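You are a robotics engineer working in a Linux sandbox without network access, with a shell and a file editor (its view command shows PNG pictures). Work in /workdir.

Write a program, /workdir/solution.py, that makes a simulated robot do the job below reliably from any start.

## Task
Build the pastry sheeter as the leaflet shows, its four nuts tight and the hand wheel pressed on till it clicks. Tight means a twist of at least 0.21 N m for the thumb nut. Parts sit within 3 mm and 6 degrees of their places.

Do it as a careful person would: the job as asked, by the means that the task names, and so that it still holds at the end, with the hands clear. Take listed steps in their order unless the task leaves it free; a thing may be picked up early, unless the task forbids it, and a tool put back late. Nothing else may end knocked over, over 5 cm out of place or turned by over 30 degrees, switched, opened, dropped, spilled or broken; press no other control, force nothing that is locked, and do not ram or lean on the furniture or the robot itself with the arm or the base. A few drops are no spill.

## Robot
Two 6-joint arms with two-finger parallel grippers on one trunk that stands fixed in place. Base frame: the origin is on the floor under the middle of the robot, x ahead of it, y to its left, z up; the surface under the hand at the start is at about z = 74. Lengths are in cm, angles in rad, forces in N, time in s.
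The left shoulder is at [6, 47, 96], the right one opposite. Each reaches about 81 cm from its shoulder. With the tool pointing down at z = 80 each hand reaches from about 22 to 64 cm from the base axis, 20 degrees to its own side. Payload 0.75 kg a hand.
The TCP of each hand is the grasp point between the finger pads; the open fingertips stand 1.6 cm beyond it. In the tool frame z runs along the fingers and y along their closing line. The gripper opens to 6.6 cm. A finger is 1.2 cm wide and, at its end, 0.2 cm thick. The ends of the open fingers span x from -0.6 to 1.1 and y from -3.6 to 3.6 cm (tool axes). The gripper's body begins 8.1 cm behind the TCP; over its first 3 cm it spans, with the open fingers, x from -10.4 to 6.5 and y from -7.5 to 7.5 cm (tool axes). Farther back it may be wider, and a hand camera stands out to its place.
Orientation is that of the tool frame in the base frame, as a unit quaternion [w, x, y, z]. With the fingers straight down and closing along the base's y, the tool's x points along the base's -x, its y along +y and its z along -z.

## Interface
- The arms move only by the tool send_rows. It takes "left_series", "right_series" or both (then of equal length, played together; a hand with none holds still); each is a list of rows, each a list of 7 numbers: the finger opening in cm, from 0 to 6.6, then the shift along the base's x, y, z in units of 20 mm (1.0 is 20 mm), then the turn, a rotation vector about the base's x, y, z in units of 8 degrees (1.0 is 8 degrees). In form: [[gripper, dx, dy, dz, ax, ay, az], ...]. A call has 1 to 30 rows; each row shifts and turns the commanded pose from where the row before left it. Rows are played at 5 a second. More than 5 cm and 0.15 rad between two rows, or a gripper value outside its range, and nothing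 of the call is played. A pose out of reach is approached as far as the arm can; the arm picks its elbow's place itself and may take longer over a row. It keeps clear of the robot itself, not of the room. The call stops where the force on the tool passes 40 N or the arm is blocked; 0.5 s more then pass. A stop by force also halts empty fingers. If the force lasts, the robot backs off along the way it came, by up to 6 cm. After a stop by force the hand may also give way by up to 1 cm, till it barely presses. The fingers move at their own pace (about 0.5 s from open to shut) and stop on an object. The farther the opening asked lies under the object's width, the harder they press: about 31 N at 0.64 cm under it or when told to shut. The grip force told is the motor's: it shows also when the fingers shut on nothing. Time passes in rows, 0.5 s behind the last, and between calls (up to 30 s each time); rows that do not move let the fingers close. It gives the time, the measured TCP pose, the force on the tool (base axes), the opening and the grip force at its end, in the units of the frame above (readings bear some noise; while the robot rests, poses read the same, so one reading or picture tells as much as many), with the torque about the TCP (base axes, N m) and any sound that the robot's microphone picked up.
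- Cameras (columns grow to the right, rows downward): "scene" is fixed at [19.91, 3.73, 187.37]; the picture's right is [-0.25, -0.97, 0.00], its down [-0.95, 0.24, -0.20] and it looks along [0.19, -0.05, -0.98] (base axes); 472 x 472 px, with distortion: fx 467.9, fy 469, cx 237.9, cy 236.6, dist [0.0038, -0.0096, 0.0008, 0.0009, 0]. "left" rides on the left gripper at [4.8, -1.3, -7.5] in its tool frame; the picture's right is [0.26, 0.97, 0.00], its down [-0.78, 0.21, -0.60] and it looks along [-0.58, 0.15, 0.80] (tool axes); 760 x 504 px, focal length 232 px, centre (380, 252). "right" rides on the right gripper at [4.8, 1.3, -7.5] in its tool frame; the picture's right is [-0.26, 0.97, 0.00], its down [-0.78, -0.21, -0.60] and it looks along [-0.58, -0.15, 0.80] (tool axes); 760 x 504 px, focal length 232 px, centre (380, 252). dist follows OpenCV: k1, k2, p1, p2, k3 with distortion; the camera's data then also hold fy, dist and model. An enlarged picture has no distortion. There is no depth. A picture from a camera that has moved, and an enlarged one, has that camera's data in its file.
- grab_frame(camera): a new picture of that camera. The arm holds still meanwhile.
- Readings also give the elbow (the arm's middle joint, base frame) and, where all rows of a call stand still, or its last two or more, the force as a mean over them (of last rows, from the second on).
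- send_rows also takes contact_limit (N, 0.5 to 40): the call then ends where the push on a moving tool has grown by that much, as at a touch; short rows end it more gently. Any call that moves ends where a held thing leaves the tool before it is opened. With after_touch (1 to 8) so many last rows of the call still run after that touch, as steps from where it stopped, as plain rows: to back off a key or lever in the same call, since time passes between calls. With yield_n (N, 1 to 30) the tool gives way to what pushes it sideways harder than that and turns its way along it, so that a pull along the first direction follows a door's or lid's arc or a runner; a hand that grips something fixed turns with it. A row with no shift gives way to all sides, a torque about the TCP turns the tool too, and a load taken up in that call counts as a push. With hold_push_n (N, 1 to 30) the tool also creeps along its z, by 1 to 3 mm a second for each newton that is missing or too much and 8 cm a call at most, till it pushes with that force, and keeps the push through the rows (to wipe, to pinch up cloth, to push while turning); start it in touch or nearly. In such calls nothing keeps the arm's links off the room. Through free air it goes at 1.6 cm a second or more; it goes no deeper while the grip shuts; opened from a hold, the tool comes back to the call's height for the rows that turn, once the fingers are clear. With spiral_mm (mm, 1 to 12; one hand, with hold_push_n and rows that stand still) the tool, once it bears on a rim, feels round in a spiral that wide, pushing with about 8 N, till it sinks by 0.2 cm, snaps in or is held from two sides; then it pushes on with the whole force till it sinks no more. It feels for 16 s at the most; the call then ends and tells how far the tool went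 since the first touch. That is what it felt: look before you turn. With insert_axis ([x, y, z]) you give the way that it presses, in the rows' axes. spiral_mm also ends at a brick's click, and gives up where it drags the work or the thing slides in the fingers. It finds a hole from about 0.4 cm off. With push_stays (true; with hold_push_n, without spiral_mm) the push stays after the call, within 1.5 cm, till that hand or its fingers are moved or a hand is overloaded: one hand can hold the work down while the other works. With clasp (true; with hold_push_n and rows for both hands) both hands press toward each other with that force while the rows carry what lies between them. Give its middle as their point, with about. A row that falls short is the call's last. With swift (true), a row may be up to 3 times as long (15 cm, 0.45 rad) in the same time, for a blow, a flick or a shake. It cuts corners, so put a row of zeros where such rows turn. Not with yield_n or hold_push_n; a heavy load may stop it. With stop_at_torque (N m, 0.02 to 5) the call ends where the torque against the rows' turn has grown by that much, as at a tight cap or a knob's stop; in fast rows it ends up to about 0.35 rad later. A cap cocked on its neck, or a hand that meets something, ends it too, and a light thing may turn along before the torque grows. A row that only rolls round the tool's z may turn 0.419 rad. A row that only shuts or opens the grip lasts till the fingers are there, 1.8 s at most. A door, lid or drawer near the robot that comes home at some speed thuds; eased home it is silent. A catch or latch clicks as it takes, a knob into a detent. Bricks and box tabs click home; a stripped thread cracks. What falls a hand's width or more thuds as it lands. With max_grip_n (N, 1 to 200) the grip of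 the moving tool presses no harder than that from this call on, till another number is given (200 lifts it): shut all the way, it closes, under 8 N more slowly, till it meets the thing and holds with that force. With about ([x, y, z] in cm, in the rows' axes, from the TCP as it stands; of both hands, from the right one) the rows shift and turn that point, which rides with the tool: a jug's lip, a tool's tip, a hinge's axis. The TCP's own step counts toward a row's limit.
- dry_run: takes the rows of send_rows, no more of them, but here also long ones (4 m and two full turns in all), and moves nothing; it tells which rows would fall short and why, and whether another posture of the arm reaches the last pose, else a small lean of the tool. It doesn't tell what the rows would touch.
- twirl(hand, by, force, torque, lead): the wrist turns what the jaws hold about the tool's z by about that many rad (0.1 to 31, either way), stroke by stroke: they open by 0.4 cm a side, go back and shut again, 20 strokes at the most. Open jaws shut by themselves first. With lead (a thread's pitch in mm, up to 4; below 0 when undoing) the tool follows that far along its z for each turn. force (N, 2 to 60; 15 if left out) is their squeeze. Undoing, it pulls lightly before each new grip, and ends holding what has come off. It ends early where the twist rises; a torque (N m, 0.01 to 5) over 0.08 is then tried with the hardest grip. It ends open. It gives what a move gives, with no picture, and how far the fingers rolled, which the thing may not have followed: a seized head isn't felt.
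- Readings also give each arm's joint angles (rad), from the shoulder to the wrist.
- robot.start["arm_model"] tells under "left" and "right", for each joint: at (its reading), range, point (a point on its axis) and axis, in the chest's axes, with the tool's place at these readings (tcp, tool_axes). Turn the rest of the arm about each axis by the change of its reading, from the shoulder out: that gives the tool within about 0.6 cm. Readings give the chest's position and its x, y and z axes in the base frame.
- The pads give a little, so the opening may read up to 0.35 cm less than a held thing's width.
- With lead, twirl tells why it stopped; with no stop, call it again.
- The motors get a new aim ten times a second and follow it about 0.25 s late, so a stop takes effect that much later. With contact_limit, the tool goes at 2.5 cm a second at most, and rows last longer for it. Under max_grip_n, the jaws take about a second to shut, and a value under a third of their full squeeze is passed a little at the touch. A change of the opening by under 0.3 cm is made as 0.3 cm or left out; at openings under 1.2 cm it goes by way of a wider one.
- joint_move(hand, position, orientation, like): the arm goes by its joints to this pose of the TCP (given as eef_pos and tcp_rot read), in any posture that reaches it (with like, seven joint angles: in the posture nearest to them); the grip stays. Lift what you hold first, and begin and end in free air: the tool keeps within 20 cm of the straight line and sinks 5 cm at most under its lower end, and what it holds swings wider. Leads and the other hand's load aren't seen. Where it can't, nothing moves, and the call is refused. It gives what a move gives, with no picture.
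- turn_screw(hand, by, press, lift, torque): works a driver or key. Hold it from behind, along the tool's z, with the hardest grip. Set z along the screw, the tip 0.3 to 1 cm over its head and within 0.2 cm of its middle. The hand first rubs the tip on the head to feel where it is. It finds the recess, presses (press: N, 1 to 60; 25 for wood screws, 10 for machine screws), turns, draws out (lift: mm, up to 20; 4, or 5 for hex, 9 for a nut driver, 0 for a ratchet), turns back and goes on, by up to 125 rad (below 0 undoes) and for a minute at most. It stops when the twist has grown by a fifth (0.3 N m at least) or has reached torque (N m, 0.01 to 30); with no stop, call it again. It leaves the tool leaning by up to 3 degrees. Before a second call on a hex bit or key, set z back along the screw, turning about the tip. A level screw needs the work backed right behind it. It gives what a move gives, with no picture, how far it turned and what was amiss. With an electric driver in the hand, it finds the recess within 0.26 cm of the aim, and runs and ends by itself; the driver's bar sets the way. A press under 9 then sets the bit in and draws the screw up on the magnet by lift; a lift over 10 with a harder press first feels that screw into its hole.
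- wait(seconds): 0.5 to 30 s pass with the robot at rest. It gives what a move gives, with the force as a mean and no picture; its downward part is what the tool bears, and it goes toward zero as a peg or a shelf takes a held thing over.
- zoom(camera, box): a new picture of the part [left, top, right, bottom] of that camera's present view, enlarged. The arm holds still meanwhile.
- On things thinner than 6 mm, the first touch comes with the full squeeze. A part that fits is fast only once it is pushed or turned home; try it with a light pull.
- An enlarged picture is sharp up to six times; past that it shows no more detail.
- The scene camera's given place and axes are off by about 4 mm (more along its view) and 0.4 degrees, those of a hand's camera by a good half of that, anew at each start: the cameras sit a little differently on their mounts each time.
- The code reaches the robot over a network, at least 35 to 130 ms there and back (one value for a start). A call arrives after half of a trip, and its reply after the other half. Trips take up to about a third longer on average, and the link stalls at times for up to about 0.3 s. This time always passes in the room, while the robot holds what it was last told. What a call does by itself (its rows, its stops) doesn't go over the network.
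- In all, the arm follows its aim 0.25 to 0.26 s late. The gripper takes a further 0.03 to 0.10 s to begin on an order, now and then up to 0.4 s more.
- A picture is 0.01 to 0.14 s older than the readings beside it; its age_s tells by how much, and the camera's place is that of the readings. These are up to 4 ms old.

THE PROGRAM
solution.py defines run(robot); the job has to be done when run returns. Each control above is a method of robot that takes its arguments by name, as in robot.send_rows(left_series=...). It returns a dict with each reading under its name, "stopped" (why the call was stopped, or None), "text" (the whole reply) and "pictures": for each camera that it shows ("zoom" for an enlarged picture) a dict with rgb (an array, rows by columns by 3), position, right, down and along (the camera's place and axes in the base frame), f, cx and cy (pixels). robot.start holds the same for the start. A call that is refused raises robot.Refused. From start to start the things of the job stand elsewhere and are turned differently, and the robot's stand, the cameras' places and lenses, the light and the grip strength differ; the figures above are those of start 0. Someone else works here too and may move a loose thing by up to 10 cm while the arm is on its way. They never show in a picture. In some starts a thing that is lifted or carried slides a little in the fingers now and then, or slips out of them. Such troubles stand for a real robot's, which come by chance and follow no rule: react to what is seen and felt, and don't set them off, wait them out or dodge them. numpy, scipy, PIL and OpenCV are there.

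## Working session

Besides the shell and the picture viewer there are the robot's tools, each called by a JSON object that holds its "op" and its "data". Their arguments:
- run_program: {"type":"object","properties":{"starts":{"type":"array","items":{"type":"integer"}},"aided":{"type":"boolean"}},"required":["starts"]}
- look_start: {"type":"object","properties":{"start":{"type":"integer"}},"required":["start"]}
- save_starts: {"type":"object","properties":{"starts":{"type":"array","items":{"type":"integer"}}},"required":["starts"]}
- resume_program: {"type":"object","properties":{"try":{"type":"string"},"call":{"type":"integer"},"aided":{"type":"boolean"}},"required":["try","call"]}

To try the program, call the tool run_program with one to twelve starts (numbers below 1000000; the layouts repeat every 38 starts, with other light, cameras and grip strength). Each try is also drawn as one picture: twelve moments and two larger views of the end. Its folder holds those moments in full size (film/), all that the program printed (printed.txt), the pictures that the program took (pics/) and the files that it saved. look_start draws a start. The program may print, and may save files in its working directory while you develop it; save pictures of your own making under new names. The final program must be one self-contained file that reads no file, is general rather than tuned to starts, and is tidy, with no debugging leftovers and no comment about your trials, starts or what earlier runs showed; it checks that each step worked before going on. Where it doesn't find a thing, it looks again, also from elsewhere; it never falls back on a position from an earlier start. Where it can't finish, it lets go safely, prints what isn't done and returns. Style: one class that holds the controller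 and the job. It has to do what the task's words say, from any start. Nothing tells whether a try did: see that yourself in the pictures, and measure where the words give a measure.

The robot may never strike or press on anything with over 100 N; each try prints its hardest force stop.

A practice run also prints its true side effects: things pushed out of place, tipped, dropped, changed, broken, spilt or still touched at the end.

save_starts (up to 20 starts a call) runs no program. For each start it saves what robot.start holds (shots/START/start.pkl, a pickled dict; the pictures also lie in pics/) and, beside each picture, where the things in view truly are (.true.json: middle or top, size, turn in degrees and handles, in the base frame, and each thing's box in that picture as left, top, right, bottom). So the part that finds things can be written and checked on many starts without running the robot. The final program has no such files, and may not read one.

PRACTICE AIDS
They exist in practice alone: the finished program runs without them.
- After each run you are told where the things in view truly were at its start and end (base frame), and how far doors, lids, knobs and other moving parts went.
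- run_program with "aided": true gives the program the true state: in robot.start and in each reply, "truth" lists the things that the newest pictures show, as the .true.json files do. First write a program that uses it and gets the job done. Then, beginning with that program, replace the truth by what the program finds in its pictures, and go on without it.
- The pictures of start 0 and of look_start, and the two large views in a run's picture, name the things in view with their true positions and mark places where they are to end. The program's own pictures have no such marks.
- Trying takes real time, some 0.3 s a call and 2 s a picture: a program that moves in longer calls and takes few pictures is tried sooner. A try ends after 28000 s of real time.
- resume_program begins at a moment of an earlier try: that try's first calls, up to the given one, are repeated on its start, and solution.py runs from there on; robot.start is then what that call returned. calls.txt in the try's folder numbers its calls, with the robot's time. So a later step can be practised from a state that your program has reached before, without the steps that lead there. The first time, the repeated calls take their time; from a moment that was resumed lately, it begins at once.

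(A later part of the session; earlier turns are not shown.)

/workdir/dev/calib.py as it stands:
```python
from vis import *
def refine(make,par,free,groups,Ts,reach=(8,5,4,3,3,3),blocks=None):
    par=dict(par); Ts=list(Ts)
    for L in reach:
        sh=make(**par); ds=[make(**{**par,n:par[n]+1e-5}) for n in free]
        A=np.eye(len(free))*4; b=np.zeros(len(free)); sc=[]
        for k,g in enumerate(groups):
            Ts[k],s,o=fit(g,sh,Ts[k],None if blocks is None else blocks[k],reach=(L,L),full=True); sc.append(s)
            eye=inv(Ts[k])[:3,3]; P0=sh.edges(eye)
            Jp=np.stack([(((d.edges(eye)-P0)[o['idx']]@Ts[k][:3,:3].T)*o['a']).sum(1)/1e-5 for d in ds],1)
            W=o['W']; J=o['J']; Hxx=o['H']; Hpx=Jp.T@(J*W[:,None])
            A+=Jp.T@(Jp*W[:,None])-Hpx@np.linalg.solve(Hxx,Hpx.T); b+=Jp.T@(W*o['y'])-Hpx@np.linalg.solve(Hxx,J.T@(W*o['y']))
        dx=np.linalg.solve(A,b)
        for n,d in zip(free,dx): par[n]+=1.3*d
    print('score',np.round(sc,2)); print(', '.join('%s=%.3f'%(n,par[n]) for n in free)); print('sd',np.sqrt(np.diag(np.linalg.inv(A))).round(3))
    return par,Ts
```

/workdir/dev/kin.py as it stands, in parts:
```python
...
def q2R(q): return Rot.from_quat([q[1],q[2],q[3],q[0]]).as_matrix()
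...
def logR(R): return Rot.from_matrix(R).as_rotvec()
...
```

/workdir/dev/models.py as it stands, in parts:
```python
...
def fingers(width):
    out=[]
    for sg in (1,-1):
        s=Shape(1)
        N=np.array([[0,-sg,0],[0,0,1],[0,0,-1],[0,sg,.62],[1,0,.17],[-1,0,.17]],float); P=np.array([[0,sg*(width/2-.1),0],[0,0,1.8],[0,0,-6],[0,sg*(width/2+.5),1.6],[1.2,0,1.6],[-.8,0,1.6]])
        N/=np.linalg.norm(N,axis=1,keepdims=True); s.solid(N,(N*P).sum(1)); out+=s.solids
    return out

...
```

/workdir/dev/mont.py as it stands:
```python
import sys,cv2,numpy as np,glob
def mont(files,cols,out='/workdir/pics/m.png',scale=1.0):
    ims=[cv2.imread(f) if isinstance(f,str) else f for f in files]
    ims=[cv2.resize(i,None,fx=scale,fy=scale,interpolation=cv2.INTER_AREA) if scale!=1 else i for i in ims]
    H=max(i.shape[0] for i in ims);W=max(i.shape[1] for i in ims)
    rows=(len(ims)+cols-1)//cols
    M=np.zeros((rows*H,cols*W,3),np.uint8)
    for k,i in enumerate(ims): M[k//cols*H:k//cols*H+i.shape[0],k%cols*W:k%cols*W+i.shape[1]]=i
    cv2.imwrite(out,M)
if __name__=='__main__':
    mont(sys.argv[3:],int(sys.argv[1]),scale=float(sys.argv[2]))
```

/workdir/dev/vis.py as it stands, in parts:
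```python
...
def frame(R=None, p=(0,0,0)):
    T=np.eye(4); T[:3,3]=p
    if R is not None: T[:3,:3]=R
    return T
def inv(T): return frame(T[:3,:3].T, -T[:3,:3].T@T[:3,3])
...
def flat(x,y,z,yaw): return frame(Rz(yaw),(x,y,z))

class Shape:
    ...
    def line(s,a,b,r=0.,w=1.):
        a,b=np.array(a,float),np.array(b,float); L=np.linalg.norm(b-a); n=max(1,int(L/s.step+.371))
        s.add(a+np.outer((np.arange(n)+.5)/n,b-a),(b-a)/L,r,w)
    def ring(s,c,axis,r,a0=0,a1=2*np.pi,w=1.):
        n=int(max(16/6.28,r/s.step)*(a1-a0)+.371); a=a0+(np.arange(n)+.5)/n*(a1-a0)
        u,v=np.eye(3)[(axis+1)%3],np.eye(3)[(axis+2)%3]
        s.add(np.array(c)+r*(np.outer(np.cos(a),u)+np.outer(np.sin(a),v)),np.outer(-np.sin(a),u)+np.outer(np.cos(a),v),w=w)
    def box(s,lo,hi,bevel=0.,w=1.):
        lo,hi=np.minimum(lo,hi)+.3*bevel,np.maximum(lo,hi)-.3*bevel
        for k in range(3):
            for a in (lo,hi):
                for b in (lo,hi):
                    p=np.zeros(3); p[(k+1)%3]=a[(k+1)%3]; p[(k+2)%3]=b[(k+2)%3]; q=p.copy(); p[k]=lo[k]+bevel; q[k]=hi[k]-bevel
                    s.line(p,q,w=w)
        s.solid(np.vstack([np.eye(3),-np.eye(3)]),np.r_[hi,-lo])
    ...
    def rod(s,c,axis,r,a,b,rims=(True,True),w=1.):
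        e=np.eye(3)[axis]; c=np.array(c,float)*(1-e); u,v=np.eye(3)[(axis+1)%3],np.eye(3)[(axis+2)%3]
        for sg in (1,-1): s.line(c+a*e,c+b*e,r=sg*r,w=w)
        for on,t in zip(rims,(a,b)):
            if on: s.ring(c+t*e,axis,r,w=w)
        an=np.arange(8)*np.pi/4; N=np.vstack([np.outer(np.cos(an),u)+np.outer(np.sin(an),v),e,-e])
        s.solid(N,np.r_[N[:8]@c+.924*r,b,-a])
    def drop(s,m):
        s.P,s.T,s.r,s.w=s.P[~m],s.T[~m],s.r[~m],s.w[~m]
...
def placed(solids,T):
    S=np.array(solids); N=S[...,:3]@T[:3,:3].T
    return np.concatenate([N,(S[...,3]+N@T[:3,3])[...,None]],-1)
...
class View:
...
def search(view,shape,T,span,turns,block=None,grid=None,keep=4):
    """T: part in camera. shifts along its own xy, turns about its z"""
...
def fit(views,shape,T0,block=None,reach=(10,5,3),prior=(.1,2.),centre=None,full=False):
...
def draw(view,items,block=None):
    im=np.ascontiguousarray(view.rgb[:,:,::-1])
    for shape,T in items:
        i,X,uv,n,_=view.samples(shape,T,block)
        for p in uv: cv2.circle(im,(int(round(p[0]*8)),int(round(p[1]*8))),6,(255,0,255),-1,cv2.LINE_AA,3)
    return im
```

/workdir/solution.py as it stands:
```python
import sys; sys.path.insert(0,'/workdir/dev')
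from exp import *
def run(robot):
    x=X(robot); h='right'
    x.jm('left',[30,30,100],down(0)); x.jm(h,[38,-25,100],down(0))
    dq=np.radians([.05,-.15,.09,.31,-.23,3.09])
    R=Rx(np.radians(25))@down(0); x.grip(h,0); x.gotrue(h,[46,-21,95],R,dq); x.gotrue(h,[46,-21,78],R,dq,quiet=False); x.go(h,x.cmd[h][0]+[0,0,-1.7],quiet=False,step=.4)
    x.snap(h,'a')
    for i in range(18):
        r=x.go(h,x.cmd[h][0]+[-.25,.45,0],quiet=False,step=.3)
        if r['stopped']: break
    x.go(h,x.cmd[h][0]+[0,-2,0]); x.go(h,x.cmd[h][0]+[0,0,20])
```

View /workdir/pics/m1.png

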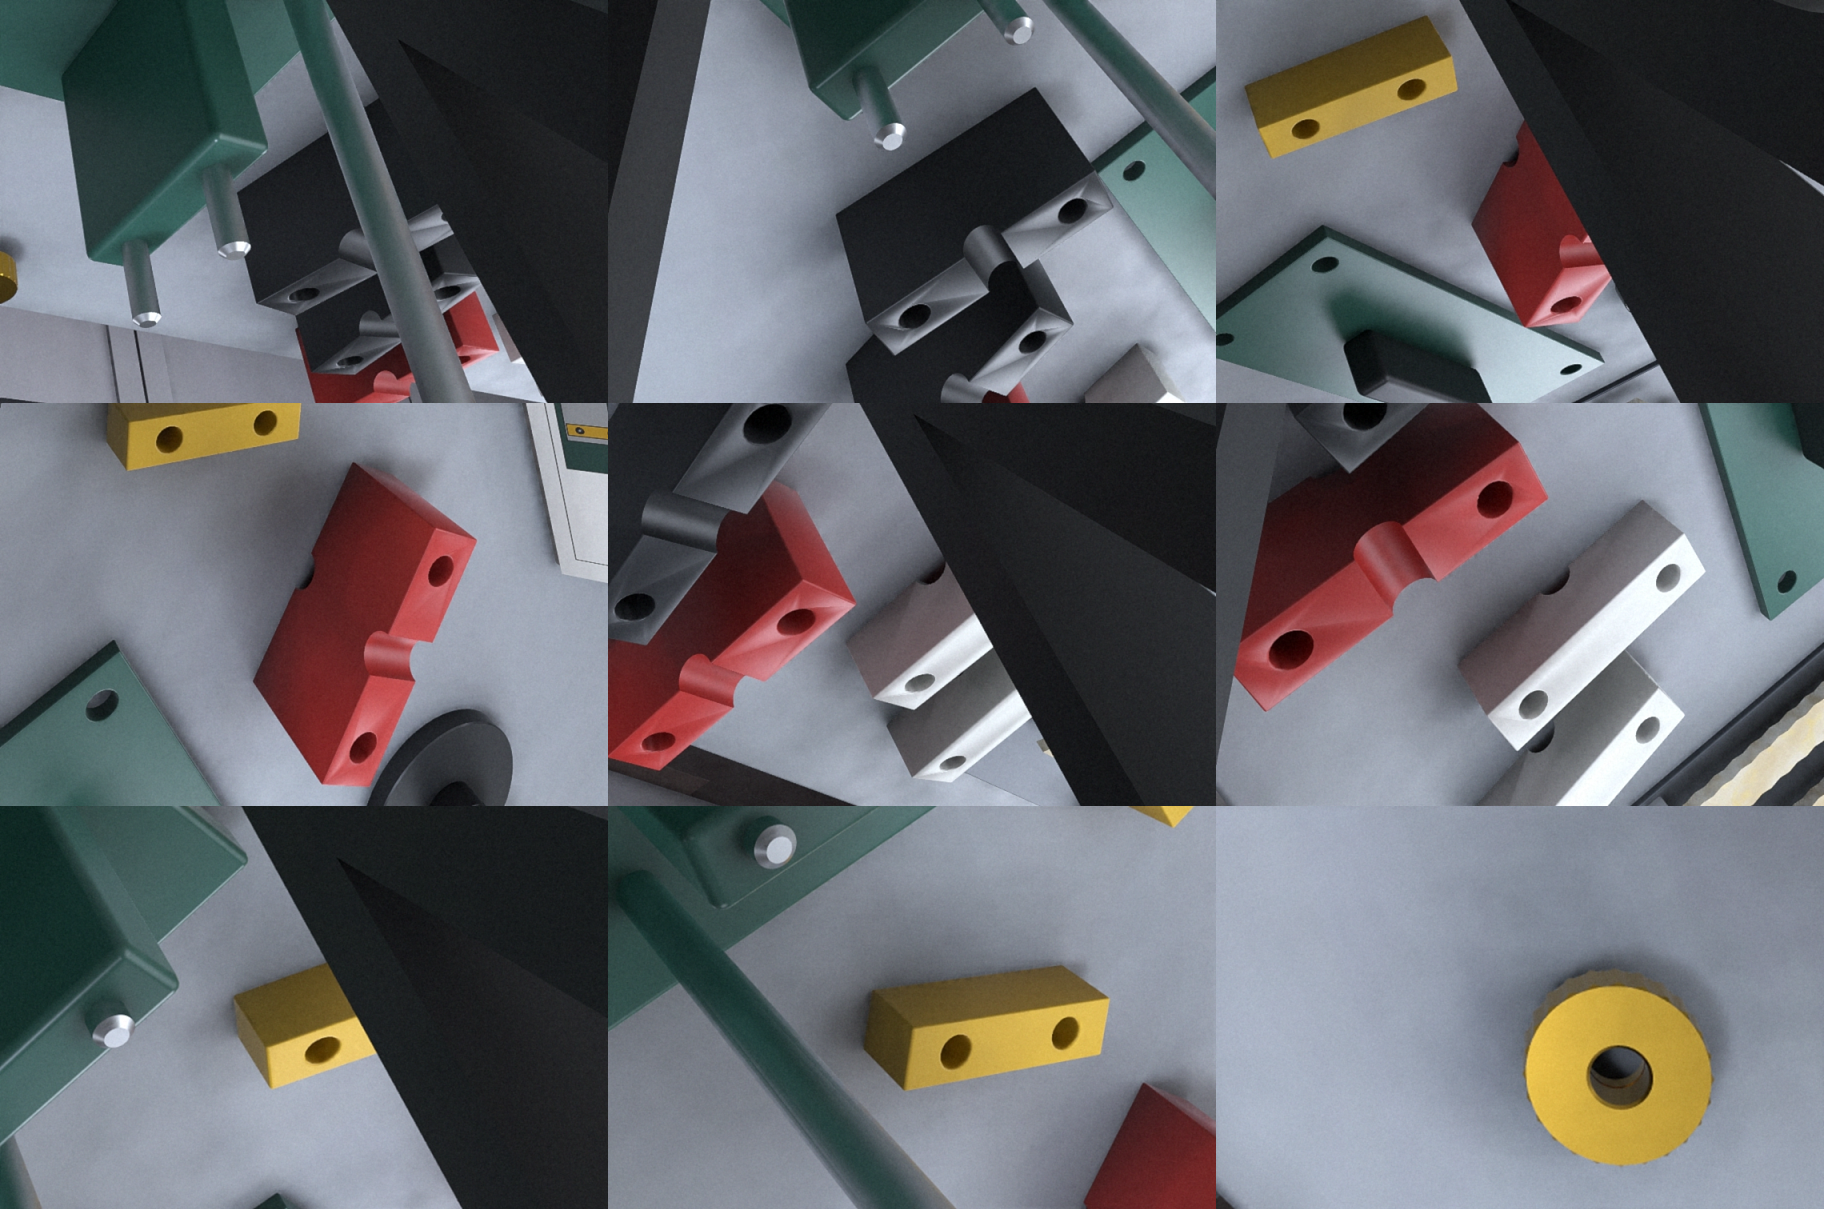

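View /workdir/pics/m.png

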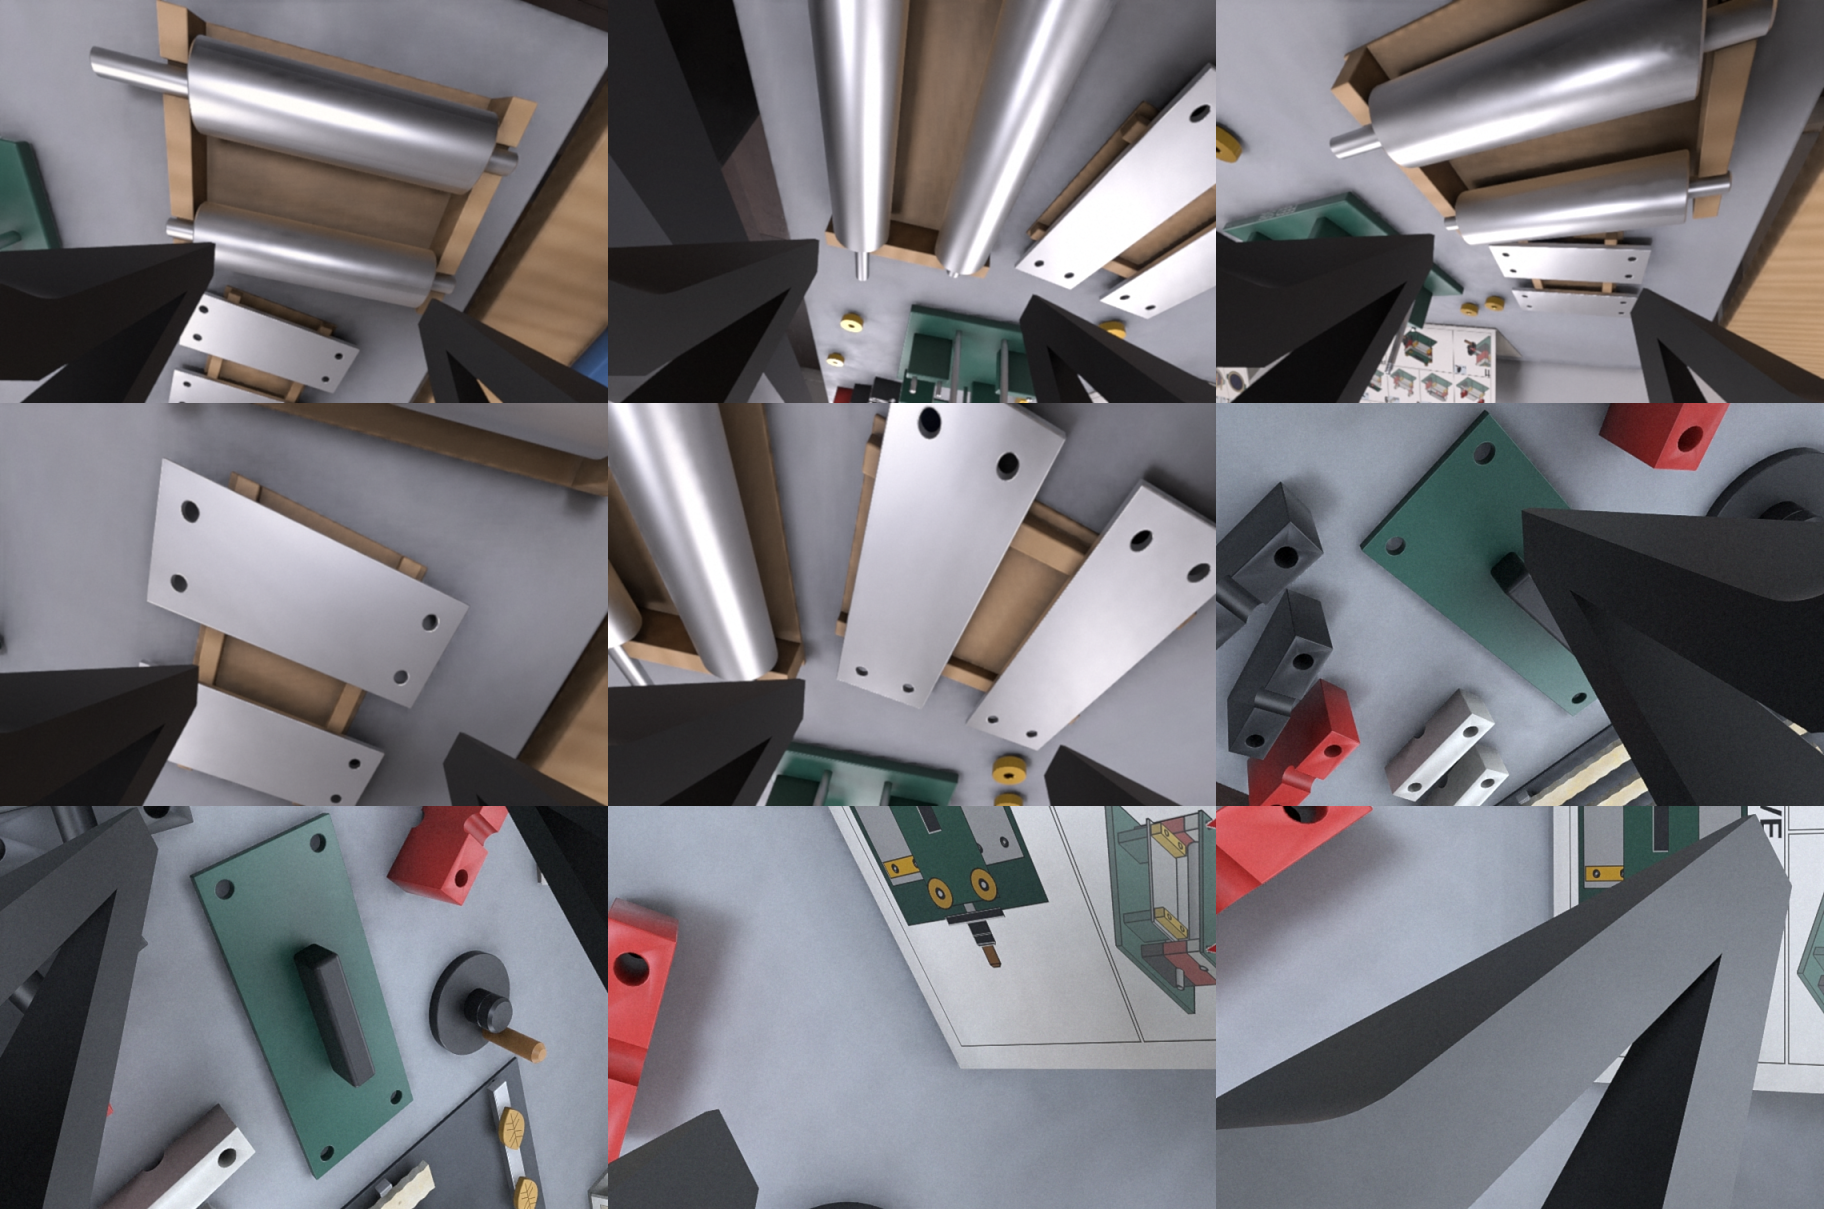

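```bash
cd /workdir && cat runs/006_start12/solution.py; cat dev/fitall.py; python3 - <<'E'
import json
for s in (12,):
    d=json.load(open(f'/workdir/shots/{s}/pics/000_scene.true.json'))
    for t in d['things']: print(t['name'],t['centre'],t['size'],t['yaw'],t['tilt'])
    for c in ('left','right'):
        d=json.load(open(f'/workdir/shots/{s}/pics/000_{c}.true.json'))
        for t in d['things']:
            if 'nut' in t['name'] or 'wheel' in t['name']: print(c,t)
import glob
for f in sorted(glob.glob('/workdir/shots/*/pics/*.true.json')):
    d=json.load(open(f))
    for t in d['things']:
        if 'wheel' in t['name']: print(f,t)
E
```

```text
import sys; sys.path.insert(0,'/workdir/dev')
from exp import *
def run(robot):
    x=X(robot); h='right'
    x.go('left',[15,60,105],down(30))
    B=[41.9,-16.4,80]
    for k,(yaw,pitch) in enumerate([(0,0),(0,35),(60,30),(100,45),(-60,20),(150,20)]):
        x.view(h,'base%d'%k,B,24 if pitch<25 else 27,15,yaw,pitch)
    for nm,P,rad in [('blk',[33.7,-33.5,76.1],6.5),('red',[52.4,-41.4,76.2],6.5),('wht',[30.9,-51.2,75.2],6.5),('yel',[51,-32.7,74.9],4.5),('bri',[41.8,-47.9,75],11),('nut',[25.7,-12,74.7],3),('whl',[61,-47,76],7)]:
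        for k,(yaw,pitch) in enumerate([(0,0),(40,35)]):
            x.view(h,nm+str(k),P,16 if nm!='bri' else 20,rad,yaw,pitch)
    x.go(h,[30,-40,105],down(0))
    h='left'
    for nm,P,rad in [('rol',[30,12,77],12),('bed',[43.6,11.5,75.4],10)]:
        for k,(yaw,pitch) in enumerate([(0,0),(-90,25),(-30,35)]):
            x.view(h,nm+str(k),P,20,rad,yaw,pitch)
import sys; sys.path.insert(0,'dev')
from models import *
from calib import refine
from mont import mont
import pickle,time,glob
G=[];Ts=[];Bl=[];meta=[]
sh=base(**BASE)
for run in ('007_start2','007_start19'):
    tr=[t for t in pickle.load(open(f'runs/{run}/truth.pkl','rb')) if t['name']=='sheeter base'][0]
    Tw=flat(*tr['centre'][:2],74,np.radians(tr['yaw']))
    for f in sorted(glob.glob(f'runs/{run}/[lr]*.pkl')):
        h=f.split('/')[-1][:-6]; D=pickle.load(open(f,'rb')); v=View(D['pics'][1]); r=D['r']
        Tt=frame(q2R(r[h+'_tcp_rot']),r[h+'_eef_pos']); bl=placed(fingers(6.6),inv(v.T)@Tt)
        c=search(v,sh,inv(v.T)@Tw,3.5,np.radians(np.arange(-8,9,2)),bl)
        T,sc,_=max((fit([v],sh,T,bl,reach=(24,16,10,5,3)) for _,T in c),key=lambda x:x[1])
        E=Tw@inv(T)@inv(v.T)
        0 and print(run,f[-11:-4],'%.2f'%sc,joints(h,r),np.degrees(logR(E[:3,:3])),apply(E,Tt[:3,3])-Tt[:3,3])
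        if sc>.4: G.append([v]); Ts.append(T); Bl.append(bl); meta.append((run,h,r,Tw))
par,Ts=refine(base,BASE,[n for n in BASE if n not in('px','top')],G,Ts,blocks=Bl)
pickle.dump((par,[(m,T,g[0].T) for m,T,g in zip(meta,Ts,G)]),open('dev/fits.pkl','wb'))
mont([draw(G[k][0],[(base(**par),Ts[k])],Bl[k]) for k in (3,20,35,50)],2)
sheeter base [41.9, -16.4, 81.1] [22.0, 18.0, 14.3] -87.0 0
black bearing block [33.7, -33.5, 76.1] [2.0, 8.0, 4.2] -96.0 0
black bearing block [30.1, -38.4, 76.1] [2.0, 8.0, 4.2] -77.0 0
red bearing block [26.4, -43.2, 76.2] [2.0, 8.0, 4.4] -85.0 0
red bearing block [52.4, -41.4, 76.2] [2.0, 8.0, 4.4] 127.0 0
white bearing block [30.9, -51.2, 75.2] [2.0, 8.0, 2.4] -81.0 0
white bearing block [28.5, -56.6, 75.2] [2.0, 8.0, 2.4] -74.0 0
long-axle roller [26.7, 11.8, 77.0] [4.0, 4.0, 22.6] -178.0 90
short-axle roller [34.2, 13.6, 77.0] [4.0, 4.0, 19.6] -178.0 90
steel dough bed [43.6, 11.5, 75.4] [14.8, 5.8, 0.5] -99.0 0
yellow dough guide [51.0, -32.7, 74.9] [1.4, 5.4, 1.8] -119.0 0
steel dough bed [52.5, 10.2, 75.4] [14.8, 5.8, 0.5] -99.0 0
yellow dough guide [56.6, -27.7, 74.9] [1.4, 5.4, 1.8] -165.0 0
bridge plate [41.8, -47.9, 75.5] [20.0, 8.0, 3.0] -90.0 0
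thumb nut [25.7, -12.0, 74.7] [2.8, 2.8, 1.5] -107.0 0
thumb nut [55.9, -7.4, 74.7] [2.8, 2.8, 1.5] -14.0 0
left {'name': 'thumb nut', 'centre': [25.7, -12.0, 74.7], 'size': [2.8, 2.8, 1.5], 'yaw': -107.0, 'tilt': 0, 'foot_top_z': [74.0, 75.5], 'box': [280, 61, 311, 97]}
left {'name': 'thumb nut', 'centre': [55.9, -7.4, 74.7], 'size': [2.8, 2.8, 1.5], 'yaw': -14.0, 'tilt': 0, 'foot_top_z': [74.0, 75.5], 'box': [310, 288, 327, 303]}
right {'name': 'thumb nut', 'centre': [25.7, -12.0, 74.7], 'size': [2.8, 2.8, 1.5], 'yaw': -107.0, 'tilt': 0, 'foot_top_z': [74.0, 75.5]}
right {'name': 'thumb nut', 'centre': [55.9, -7.4, 74.7], 'size': [2.8, 2.8, 1.5], 'yaw': -14.0, 'tilt': 0, 'foot_top_z': [74.0, 75.5], 'box': [644, 153, 671, 173]}
```

```bash
cd /workdir && cat > dev/parts.py <<'E'
from vis import *
def block(w,l,h,hy,hr,gr,gz,top=True,bottom=False):
    s=Shape(.2); s.box((-w/2,-l/2,0),(w/2,l/2,h),.02)
    for y in (hy,-hy): s.ring((0,y,h),2,hr)
    return s
def groove(s,w,z,r,up):
    s.drop((np.abs(s.P[:,1])<.66)&(np.abs(s.P[:,2]-z)<.3)&(np.abs(s.T[:,1])>.99))
def bearing(w,l,h,hy,hr,gr,gz,top,bottom):
    s=block(w,l,h,hy,hr,gr,gz)
    for on,z,sg in ((top,h,-1),(bottom,0,1)):
        if on:
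            s.drop((np.abs(s.P[:,1])<.66)&(np.abs(s.P[:,2]-z)<.3)&(np.abs(s.T[:,1])>.99))
            for x in (w/2,-w/2): s.ring((x,0,z+sg*gz),0,gr,*((0,np.pi) if sg>0 else (np.pi,2*np.pi)))
            if sg<0:
                for y in (gr,-gr): s.line((-w/2,y,h),(w/2,y,h))
    return s
def bed(l,w,h,hx,hy,hr):
    s=Shape(.3); s.box((-l/2,-w/2,0),(l/2,w/2,h),.02)
    for a in (1,-1):
        for b in (1,-1): s.ring((a*hx,b*hy,h),2,hr)
    return s
def bridge(l,w,h,hx,hy,hr,bl,bw,bh):
    s=bed(l,w,h,hx,hy,hr); s.box((-bl/2,-bw/2,h),(bl/2,bw/2,bh),.1); return s
def nut(r,h,hr):
    s=Shape(.15); s.rod((0,0,0),2,r,0,h); s.ring((0,0,h),2,hr); return s
def roller(r,b,ar,a0,a1):
    s=Shape(.3); s.rod((0,0,0),0,r,-b,b); s.rod((0,0,0),0,ar,b,a1,(False,True)); s.rod((0,0,0),0,ar,-a0,-b,(True,False)); return s
def wheel(r,z0,z1,hr,hz,cr,cx,cz):
    s=Shape(.2); s.rod((0,0,0),2,r,z0,z1); s.rod((0,0,0),2,hr,z1,hz); s.rod((cx,0,0),2,cr,z1,cz); return s
E
cat > dev/meas.py <<'E'
import sys; sys.path.insert(0,'dev')
from models import *
from parts import *
from calib import refine
from mont import mont
import pickle,json
R='runs/006_start12/'
tr=json.load(open('shots/12/pics/000_scene.true.json'))['things']
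def W(i,z=74): t=tr[i]; return flat(*t['centre'][:2],z,np.radians(t['yaw']))
def load(n,h='right'):
    D=pickle.load(open(R+n+'.pkl','rb')); v=View(D['pics'][1]); r=D['r']
    Tt=frame(q2R(r[h+'_tcp_rot']),r[h+'_eef_pos']); return v,placed(fingers(6.6),inv(v.T)@Tt)
def job(make,par,free,items,h='right',turns=np.arange(-10,11,2)):
    G=[];Ts=[];Bl=[]; sh=make(**par)
    for n,Tw in items:
        v,bl=load(n,h); c=search(v,sh,inv(v.T)@Tw,3,np.radians(turns),bl,keep=8)
        if not c: print(n,'none'); continue
        T,sc,_=max((fit([v],sh,T,bl,reach=(30,20,12,8,5,3)) for _,T in c),key=lambda x:x[1])
        print(n,'%.2f'%sc,(v.T@T)[:3,3],np.degrees(logR((v.T@T)[:3,:3]@Tw[:3,:3].T)))
        G.append([v]);Ts.append(T);Bl.append(bl)
    par,Ts=refine(make,par,free,G,Ts,reach=(16,12,8,5,4,3,3),blocks=Bl)
    return [draw(g[0],[(make(**par),T)],b) for g,T,b in zip(G,Ts,Bl)]
if __name__=='__main__':
  ims=[]
  ims+=job(bearing,dict(w=2,l=8,h=4.2,hy=2.8,hr=.48,gr=.62,gz=0,top=True,bottom=False),['w','h','hy','hr','gr','gz'],[('blk1',W(1))])
  ims+=job(bearing,dict(w=2,l=8,h=4.4,hy=2.8,hr=.48,gr=.62,gz=0,top=True,bottom=True),['w','h','hy','hr','gr','gz'],[('red1',W(4))])
  ims+=job(bearing,dict(w=2,l=8,h=2.4,hy=2.8,hr=.48,gr=.62,gz=0,top=False,bottom=True),['w','h','hy','hr','gr'],[('wht1',W(5))])
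  ims+=job(block,dict(w=1.4,l=5.4,h=1.8,hy=1.5,hr=.38,gr=.62,gz=0),['w','h','hy','hr'],[('yel1',W(10)),('red0',W(10))])
  ims+=job(nut,dict(r=1.4,h=1.5,hr=.45),['h','hr'],[('nut0',W(14)),('nut1',W(14))],turns=[0])
  ims+=job(bridge,dict(l=20,w=8,h=.5,hx=8.8,hy=2.8,hr=.48,bl=8,bw=1.4,bh=3),['w','h','hx','hy','hr','bl','bw','bh'],[('bri0',W(13)),('bri1',W(13))])
  ims+=job(bed,dict(l=14.8,w=5.8,h=.5,hx=6,hy=1.5,hr=.38),['w','h','hx','hy','hr'],[('bed0',W(9,75.15)),('bed1',W(9,75.15))],h='left')
  Tr=flat(26.7,11.8+1.5,77,np.radians(-88))
  ims+=job(roller,dict(r=2,b=7.5,ar=.6,a0=9.8,a1=12.8),['b','ar','a0','a1'],[('rol0',Tr),('rol1',Tr),('rol2',Tr)],h='left')
  mont(ims,4,scale=.62)
E
python3 dev/meas.py
```

```text
blk1 0.78 [ 35.08 -34.67  74.69] [-3.33 -0.19  3.19]
score [0.79]
w=2.004, h=4.169, hy=2.804, hr=0.483, gr=0.623, gz=-0.004
sd [0.03 0.04 0.01 0.01 0.01 0.02]
red1 0.74 [ 53.75 -42.31  74.92] [-3.6  -0.56  2.38]
score [0.76]
w=1.971, h=4.411, hy=2.796, hr=0.479, gr=0.628, gz=-0.022
sd [0.02 0.03 0.01 0.01 0.01 0.02]
wht1 0.74 [ 32.43 -52.15  75.02] [-3.59 -0.69  2.85]
score [0.74]
w=1.949, h=2.447, hy=2.795, hr=0.477, gr=0.616
sd [0.04 0.05 0.01 0.01 0.02]
yel1 0.75 [ 52.42 -33.65  74.71] [-3.61 -1.17  2.99]
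red0 0.79 [ 51.67 -33.4   74.19] [-1.31  1.43  3.77]
score [0.76 0.8 ]
w=1.397, h=1.770, hy=1.502, hr=0.382
sd [0.01 0.02 0.01 0.01]
nut0 0.59 [ 26.14 -13.92  72.77] [-5.83  1.33 -0.01]
nut1 0.62 [ 28.01 -13.98  72.6 ] [ -2.37 -12.31   0.03]
score [0.69 0.7 ]
h=1.064, hr=0.501
sd [0.06 0.  ]
bri0 0.64 [ 42.75 -48.5   74.51] [-2.66  0.54  4.04]
bri1 0.63 [ 42.75 -48.41  74.71] [-2.97 -0.06  3.36]
score [0.68 0.7 ]
w=7.987, h=0.616, hx=8.814, hy=2.806, hr=0.470, bl=7.811, bw=1.512, bh=2.993
sd [0.02 0.03 0.01 0.01 0.01 0.04 0.02 0.04]
bed0 0.87 [43.44 11.6  75.14] [ 0.53 -1.01  1.81]
bed1 0.81 [43.67 12.05 74.94] [ 0.79 -0.28  1.83]
score [0.88 0.82]
w=5.781, h=0.594, hx=6.014, hy=1.498, hr=0.371
sd [0.01 0.06 0.01 0.01 0.01]
rol0 0.63 [26.49 13.3  76.9 ] [1.21 0.02 1.55]
rol1 0.77 [26.74 13.78 76.76] [1.14 0.04 1.41]
rol2 0.69 [26.16 13.33 76.85] [0.13 0.01 1.1 ]
score [0.65 0.77 0.72]
b=7.537, ar=0.602, a0=9.720, a1=12.684
sd [0.02 0.01 0.03 0.06]
```

View /workdir/pics/m.png

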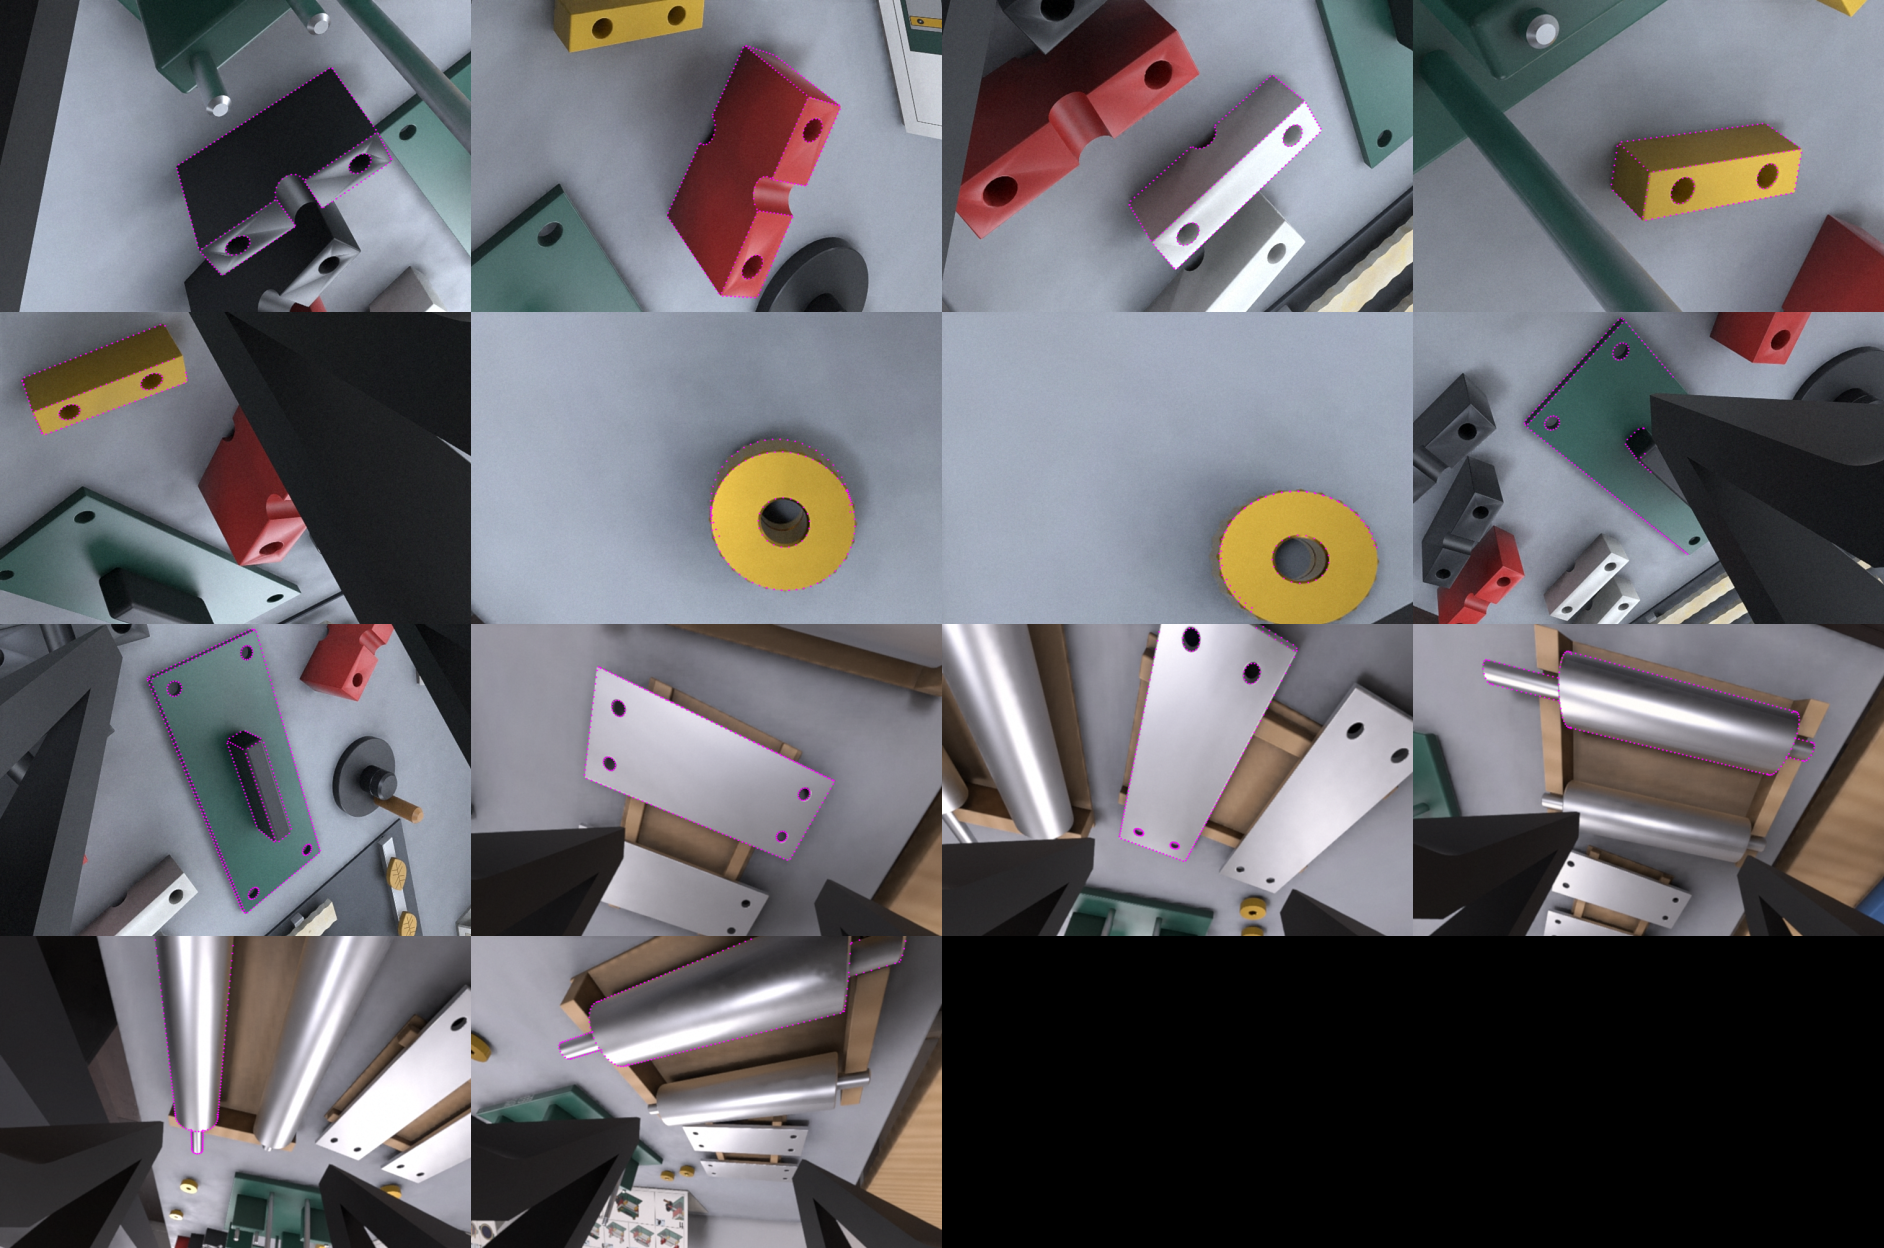

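```bash
cd /workdir && python3 - <<'E'
import json,numpy as np,pickle
np.set_printoptions(precision=1,suppress=True,linewidth=220)
for s in range(20):
    T=json.load(open(f'shots/{s}/pics/000_scene.true.json'))['things']
    st=pickle.load(open(f'shots/{s}/start.pkl','rb'))
    b=T[0]; c=np.array(b['centre'][:2]); a=np.radians(b['yaw']); R=np.array([[np.cos(a),-np.sin(a)],[np.sin(a),np.cos(a)]])
    def d(p): return np.array([np.hypot(p[0]-6,p[1]-47),np.hypot(p[0]-6,p[1]+47)])
    posts=[d(c+R@[x,y]).min() for x in (-8.8,8.8) for y in (-2.8,2.8)]
    out=f"{s:2d} {c} {b['yaw']:5.0f} ctr{d(c)} posts{np.array(posts)} rearbed{d(c+R@[0,5.5])} whl{d(c+R@[15,0])} |"
    for t in T[1:]:
        m=d(t['centre']).min()
        if m>54: out+=f" {t['name'][:6]}{m:.0f}"
    print(out)
print([k for k in st.keys()])
E
```

```text
 0 [46.4  2. ]   -90 ctr[60.5 63.5] posts[52.2 56.4 55.  59. ] rearbed[64.3 67.1] whl[72.3 52.8] | red be57 yellow65
 1 [ 47.  -12.5]   -90 ctr[72.3 53.6] posts[57.7 61.6 46.  50.8] rearbed[75.5 57.9] whl[85.  45.4] | yellow61 steel 60 yellow64 thumb 69
 2 [42.  -7.5]   -90 ctr[65.3 53.4] posts[56.5 59.9 45.2 49.5] rearbed[68.5 57.3] whl[78.3 43.5] | yellow65 steel 56 yellow64
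 3 [42.   2.5]   -90 ctr[57.2 61.2] posts[48.8 52.7 52.5 56.2] rearbed[60.8 64.6] whl[69.5 49.9] | black 65 yellow69 yellow60
 4 [ 49.6 -11.5]  -176 ctr[73.  56.2] posts[65.1 62.2 51.2 47.5] rearbed[77.6 53.2] whl[66.1 44.8] | steel 59 yellow57 steel 67 yellow59
 5 [ 42.  -17.5]   -90 ctr[73.9 46.5] posts[50.7 54.5 39.1 44. ] rearbed[76.7 50.9] whl[87.3 38.8] | steel 60 yellow58 thumb 64
 6 [42.   2.5]   -90 ctr[57.2 61.2] posts[48.8 52.7 52.5 56.2] rearbed[60.8 64.6] whl[69.5 49.9] | yellow58 yellow61 thumb 70
 7 [49.1  2. ]    87 ctr[62.3 65.3] posts[60.6 56.7 58.9 54.4] rearbed[58.4 62. ] whl[53.2 77.6] | yellow59 steel 60
 8 [40.9 -2.5]   -90 ctr[60.6 56.6] posts[51.8 55.5 48.  51.9] rearbed[63.9 60.1] whl[73.3 45.7] | black 65 yellow57
 9 [ 51.5 -15. ]    -3 ctr[76.9 55.6] posts[47.1 51.  61.3 64.4] rearbed[72.7 59.2] whl[87.2 68.1] | red be60 steel 56 yellow58 steel 59 yellow54 thumb 56
10 [48.7 -3.2]   -93 ctr[65.9 61.2] posts[57.7 62.  52.8 57. ] rearbed[69.8 64.9] whl[77.5 50.9] | black 56 yellow69 yellow65 thumb 56 thumb 67
11 [46.9  2.2]   -91 ctr[60.7 64. ] posts[52.5 56.8 55.5 59.4] rearbed[64.6 67.6] whl[72.3 53.1] | yellow69 steel 56 yellow62
12 [ 41.9 -16.4]   -87 ctr[72.9 47.2] posts[51.  55.  39.9 44.9] rearbed[75.5 51.6] whl[86.5 39.9] | steel 59 yellow54 thumb 64
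13 [42.6 -8.3]   -87 ctr[66.3 53.3] posts[57.3 60.5 45.4 49.9] rearbed[69.3 57.4] whl[79.6 44.3] | steel 54 thumb 65
14 [41.5  3.1]   -87 ctr[56.5 61.4] posts[47.8 51.5 52.9 56.8] rearbed[59.9 65. ] whl[69.2 50.5] | yellow58 thumb 55
15 [46.1 -0.3]   -87 ctr[62.  61.6] posts[53.4 57.2 53.4 57.7] rearbed[65.5 65.5] whl[74.5 51.7] | yellow55
16 [47.   7.5]   -90 ctr[56.9 68.2] posts[49.  53.5 59.6 63.3] rearbed[61.  71.6] whl[68.2 56.9] | white 60 yellow70 steel 58 yellow63
17 [48.6  2.5]    96 ctr[61.6 65.3] posts[61.9 57.4 56.9 53. ] rearbed[58.4 61.4] whl[50.6 76.4] |
18 [42.5  3.5]   -92 ctr[56.8 62.3] posts[48.5 52.7 53.5 57. ] rearbed[60.6 65.5] whl[68.7 50.5] | yellow68 yellow56
19 [42.  -2.5]   -90 ctr[61.2 57.2] posts[52.5 56.2 48.8 52.7] rearbed[64.6 60.8] whl[73.9 46.5] | white 58
['stopped', 'text', 'clock', 'left_eef_pos', 'left_tcp_rot', 'left_wrist_force', 'left_wrist_torque', 'left_grip_width', 'left_gripper_force', 'left_joint angles', 'left_elbow', 'right_eef_pos', 'right_tcp_rot', 'right_wrist_force', 'right_wrist_torque', 'right_grip_width', 'right_gripper_force', 'right_joint angles', 'right_elbow', 'chest position', 'chest axes', 'pictures', 'arm_model']
```

```bash
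cd /workdir && cat runs/010_start2/solution.py; tail -20 runs/010_start2/printed.txt | cut -c1-200; python3 - <<'E'
import json
for s in (2,19):
    d=json.load(open(f'/workdir/shots/{s}/pics/000_scene.true.json'))
    print([(t['name'][:7],t['centre'][:2],t['yaw']) for t in d['things']])
E
```

```text
import sys; sys.path.insert(0,'/workdir/dev')
from exp import *
def run(robot):
    x=X(robot); h='right'
    x.jm('left',[30,30,100],down(0)); x.jm(h,[38,-25,100],down(0))
    dq=np.radians([.05,-.15,.09,.31,-.23,3.09])
    R=Rx(np.radians(25))@down(0); x.grip(h,0); x.gotrue(h,[46,-21,95],R,dq); x.gotrue(h,[46,-21,78],R,dq,quiet=False); x.go(h,x.cmd[h][0]+[0,0,-1.7],quiet=False,step=.4)
    x.snap(h,'a')
    for i in range(18):
        r=x.go(h,x.cmd[h][0]+[-.25,.45,0],quiet=False,step=.3)
        if r['stopped']: break
    x.go(h,x.cmd[h][0]+[0,-2,0]); x.go(h,x.cmd[h][0]+[0,0,20])
7.8 cmd [ 45.95 -21.09  77.89] err [ 0.01  0.04 -0.13] [-0.21  0.51  0.2 ] F [3.1, 0.1, 4.6] w 0.0 25.7
9.4 cmd [ 45.95 -21.09  76.19] err [-0.13 -0.02 -0.18] [-0.21  0.63  0.22] F [0.7, 0.5, 6.8] w 0.0 26.4
10.5 cmd [ 45.7  -20.64  76.19] err [ 0.04 -0.19 -0.18] [-0.21  0.38  0.29] F [1.6, -0.6, 5.3] w 0.0 25.3
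11.6 cmd [ 45.45 -20.19  76.19] err [ 0.08 -0.22 -0.2 ] [-0.2   0.27  0.26] F [4.3, 0.2, 5.0] w 0.0 25.2
12.7 cmd [ 45.2  -19.74  76.19] err [ 0.28 -0.52 -0.24] [-0.2   0.29  0.15] F [4.1, -2.6, 5.7] w 0.0 25.8
13.7 cmd [ 44.95 -19.29  76.19] err [ 0.53 -0.98 -0.27] [-0.31  0.34 -0.07] F [4.1, -7.5, 7.3] w 0.0 26.0
14.7 cmd [ 44.7  -18.84  76.19] err [ 0.78 -1.4  -0.33] [-0.31  0.11 -0.12] F [5.3, -13.2, 9.3] w 0.0 25.9
15.7 cmd [ 44.45 -18.39  76.19] err [ 0.98 -1.89 -0.41] [-0.42  0.21 -0.57] F [5.3, -17.1, 9.3] w 0.0 25.8
16.7 cmd [ 44.2  -17.94  76.19] err [ 1.23 -2.33 -0.47] [-0.54 -0.06 -0.98] F [7.9, -19.9, 9.2] w 0.0 26.0
17.7 cmd [ 43.95 -17.49  76.19] err [ 1.48 -2.78 -0.49] [-0.54 -0.03 -1.1 ] F [3.7, -27.1, 11.5] w 0.0 25.8
18.7 cmd [ 43.7  -17.04  76.19] err [ 1.74 -3.24 -0.5 ] [-0.65 -0.04 -1.1 ] F [3.5, -29.3, 10.6] w 0.0 25.8
19.7 cmd [ 43.45 -16.59  76.19] err [ 2.02 -3.7  -0.51] [-0.65 -0.15 -1.12] F [3.5, -33.2, 10.8] w 0.0 25.9
20.7 cmd [ 43.2  -16.14  76.19] err [ 2.31 -4.18 -0.52] [-0.76 -0.31 -0.92] F [2.3, -36.6, 13.2] w 0.0 25.5
21.7 cmd [ 42.95 -15.69  76.19] err [ 2.57 -4.5  -0.56] [-0.87  0.1  -2.83] F [3.0, -37.4, 10.7] w 0.0 25.8
STOPPED stopped in row 2 (right hand): the force on the tool passed its limit at 40 N (the readings are from after the stop); the commanded pose is now the measured one
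22.8 cmd [ 42.7  -15.24  76.19] err [ 2.86 -4.94 -0.51] [-0.75 -0.01 -2.85] F [2.5, 0.3, -0.3] w 0.0 0.1
[('sheeter', [42.0, -7.5], -90.0), ('black b', [56.8, -33.7], 87.0), ('black b', [30.3, -28.5], 90.0), ('red bea', [28.8, -32.4], -97.0), ('red bea', [30.4, -36.8], -96.0), ('white b', [28.8, -43.4], -98.0), ('white b', [29.2, -48.4], -86.0), ('long-ax', [27.3, 16.2], -172.0), ('short-a', [34.7, 18.8], -172.0), ('steel d', [47.0, 20.7], -85.0), ('yellow ', [56.9, 6.8], 149.0), ('steel d', [56.0, 21.4], -85.0), ('yellow ', [58.5, -10.1], 21.0), ('bridge ', [41.6, -36.5], -90.0), ('thumb n', [43.0, 8.7], 109.0), ('thumb n', [24.4, -6.4], -180.0)]
[('sheeter', [42.0, -2.5], -90.0), ('black b', [26.8, -15.0], -61.0), ('black b', [28.0, -40.4], -9.0), ('red bea', [27.9, -23.6], -54.0), ('red bea', [27.5, -31.0], -109.0), ('white b', [56.5, -18.9], -176.0), ('white b', [36.7, -40.8], -23.0), ('long-ax', [28.0, 26.9], 178.0), ('short-a', [35.6, 28.1], 178.0), ('steel d', [44.5, 23.5], -78.0), ('yellow ', [46.5, -39.1], -61.0), ('steel d', [53.4, 25.3], -78.0), ('yellow ', [50.0, -23.5], 179.0), ('bridge ', [39.3, -25.0], 90.0), ('thumb n', [42.2, 12.2], 115.0), ('thumb n', [26.7, 11.3], -45.0)]
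```

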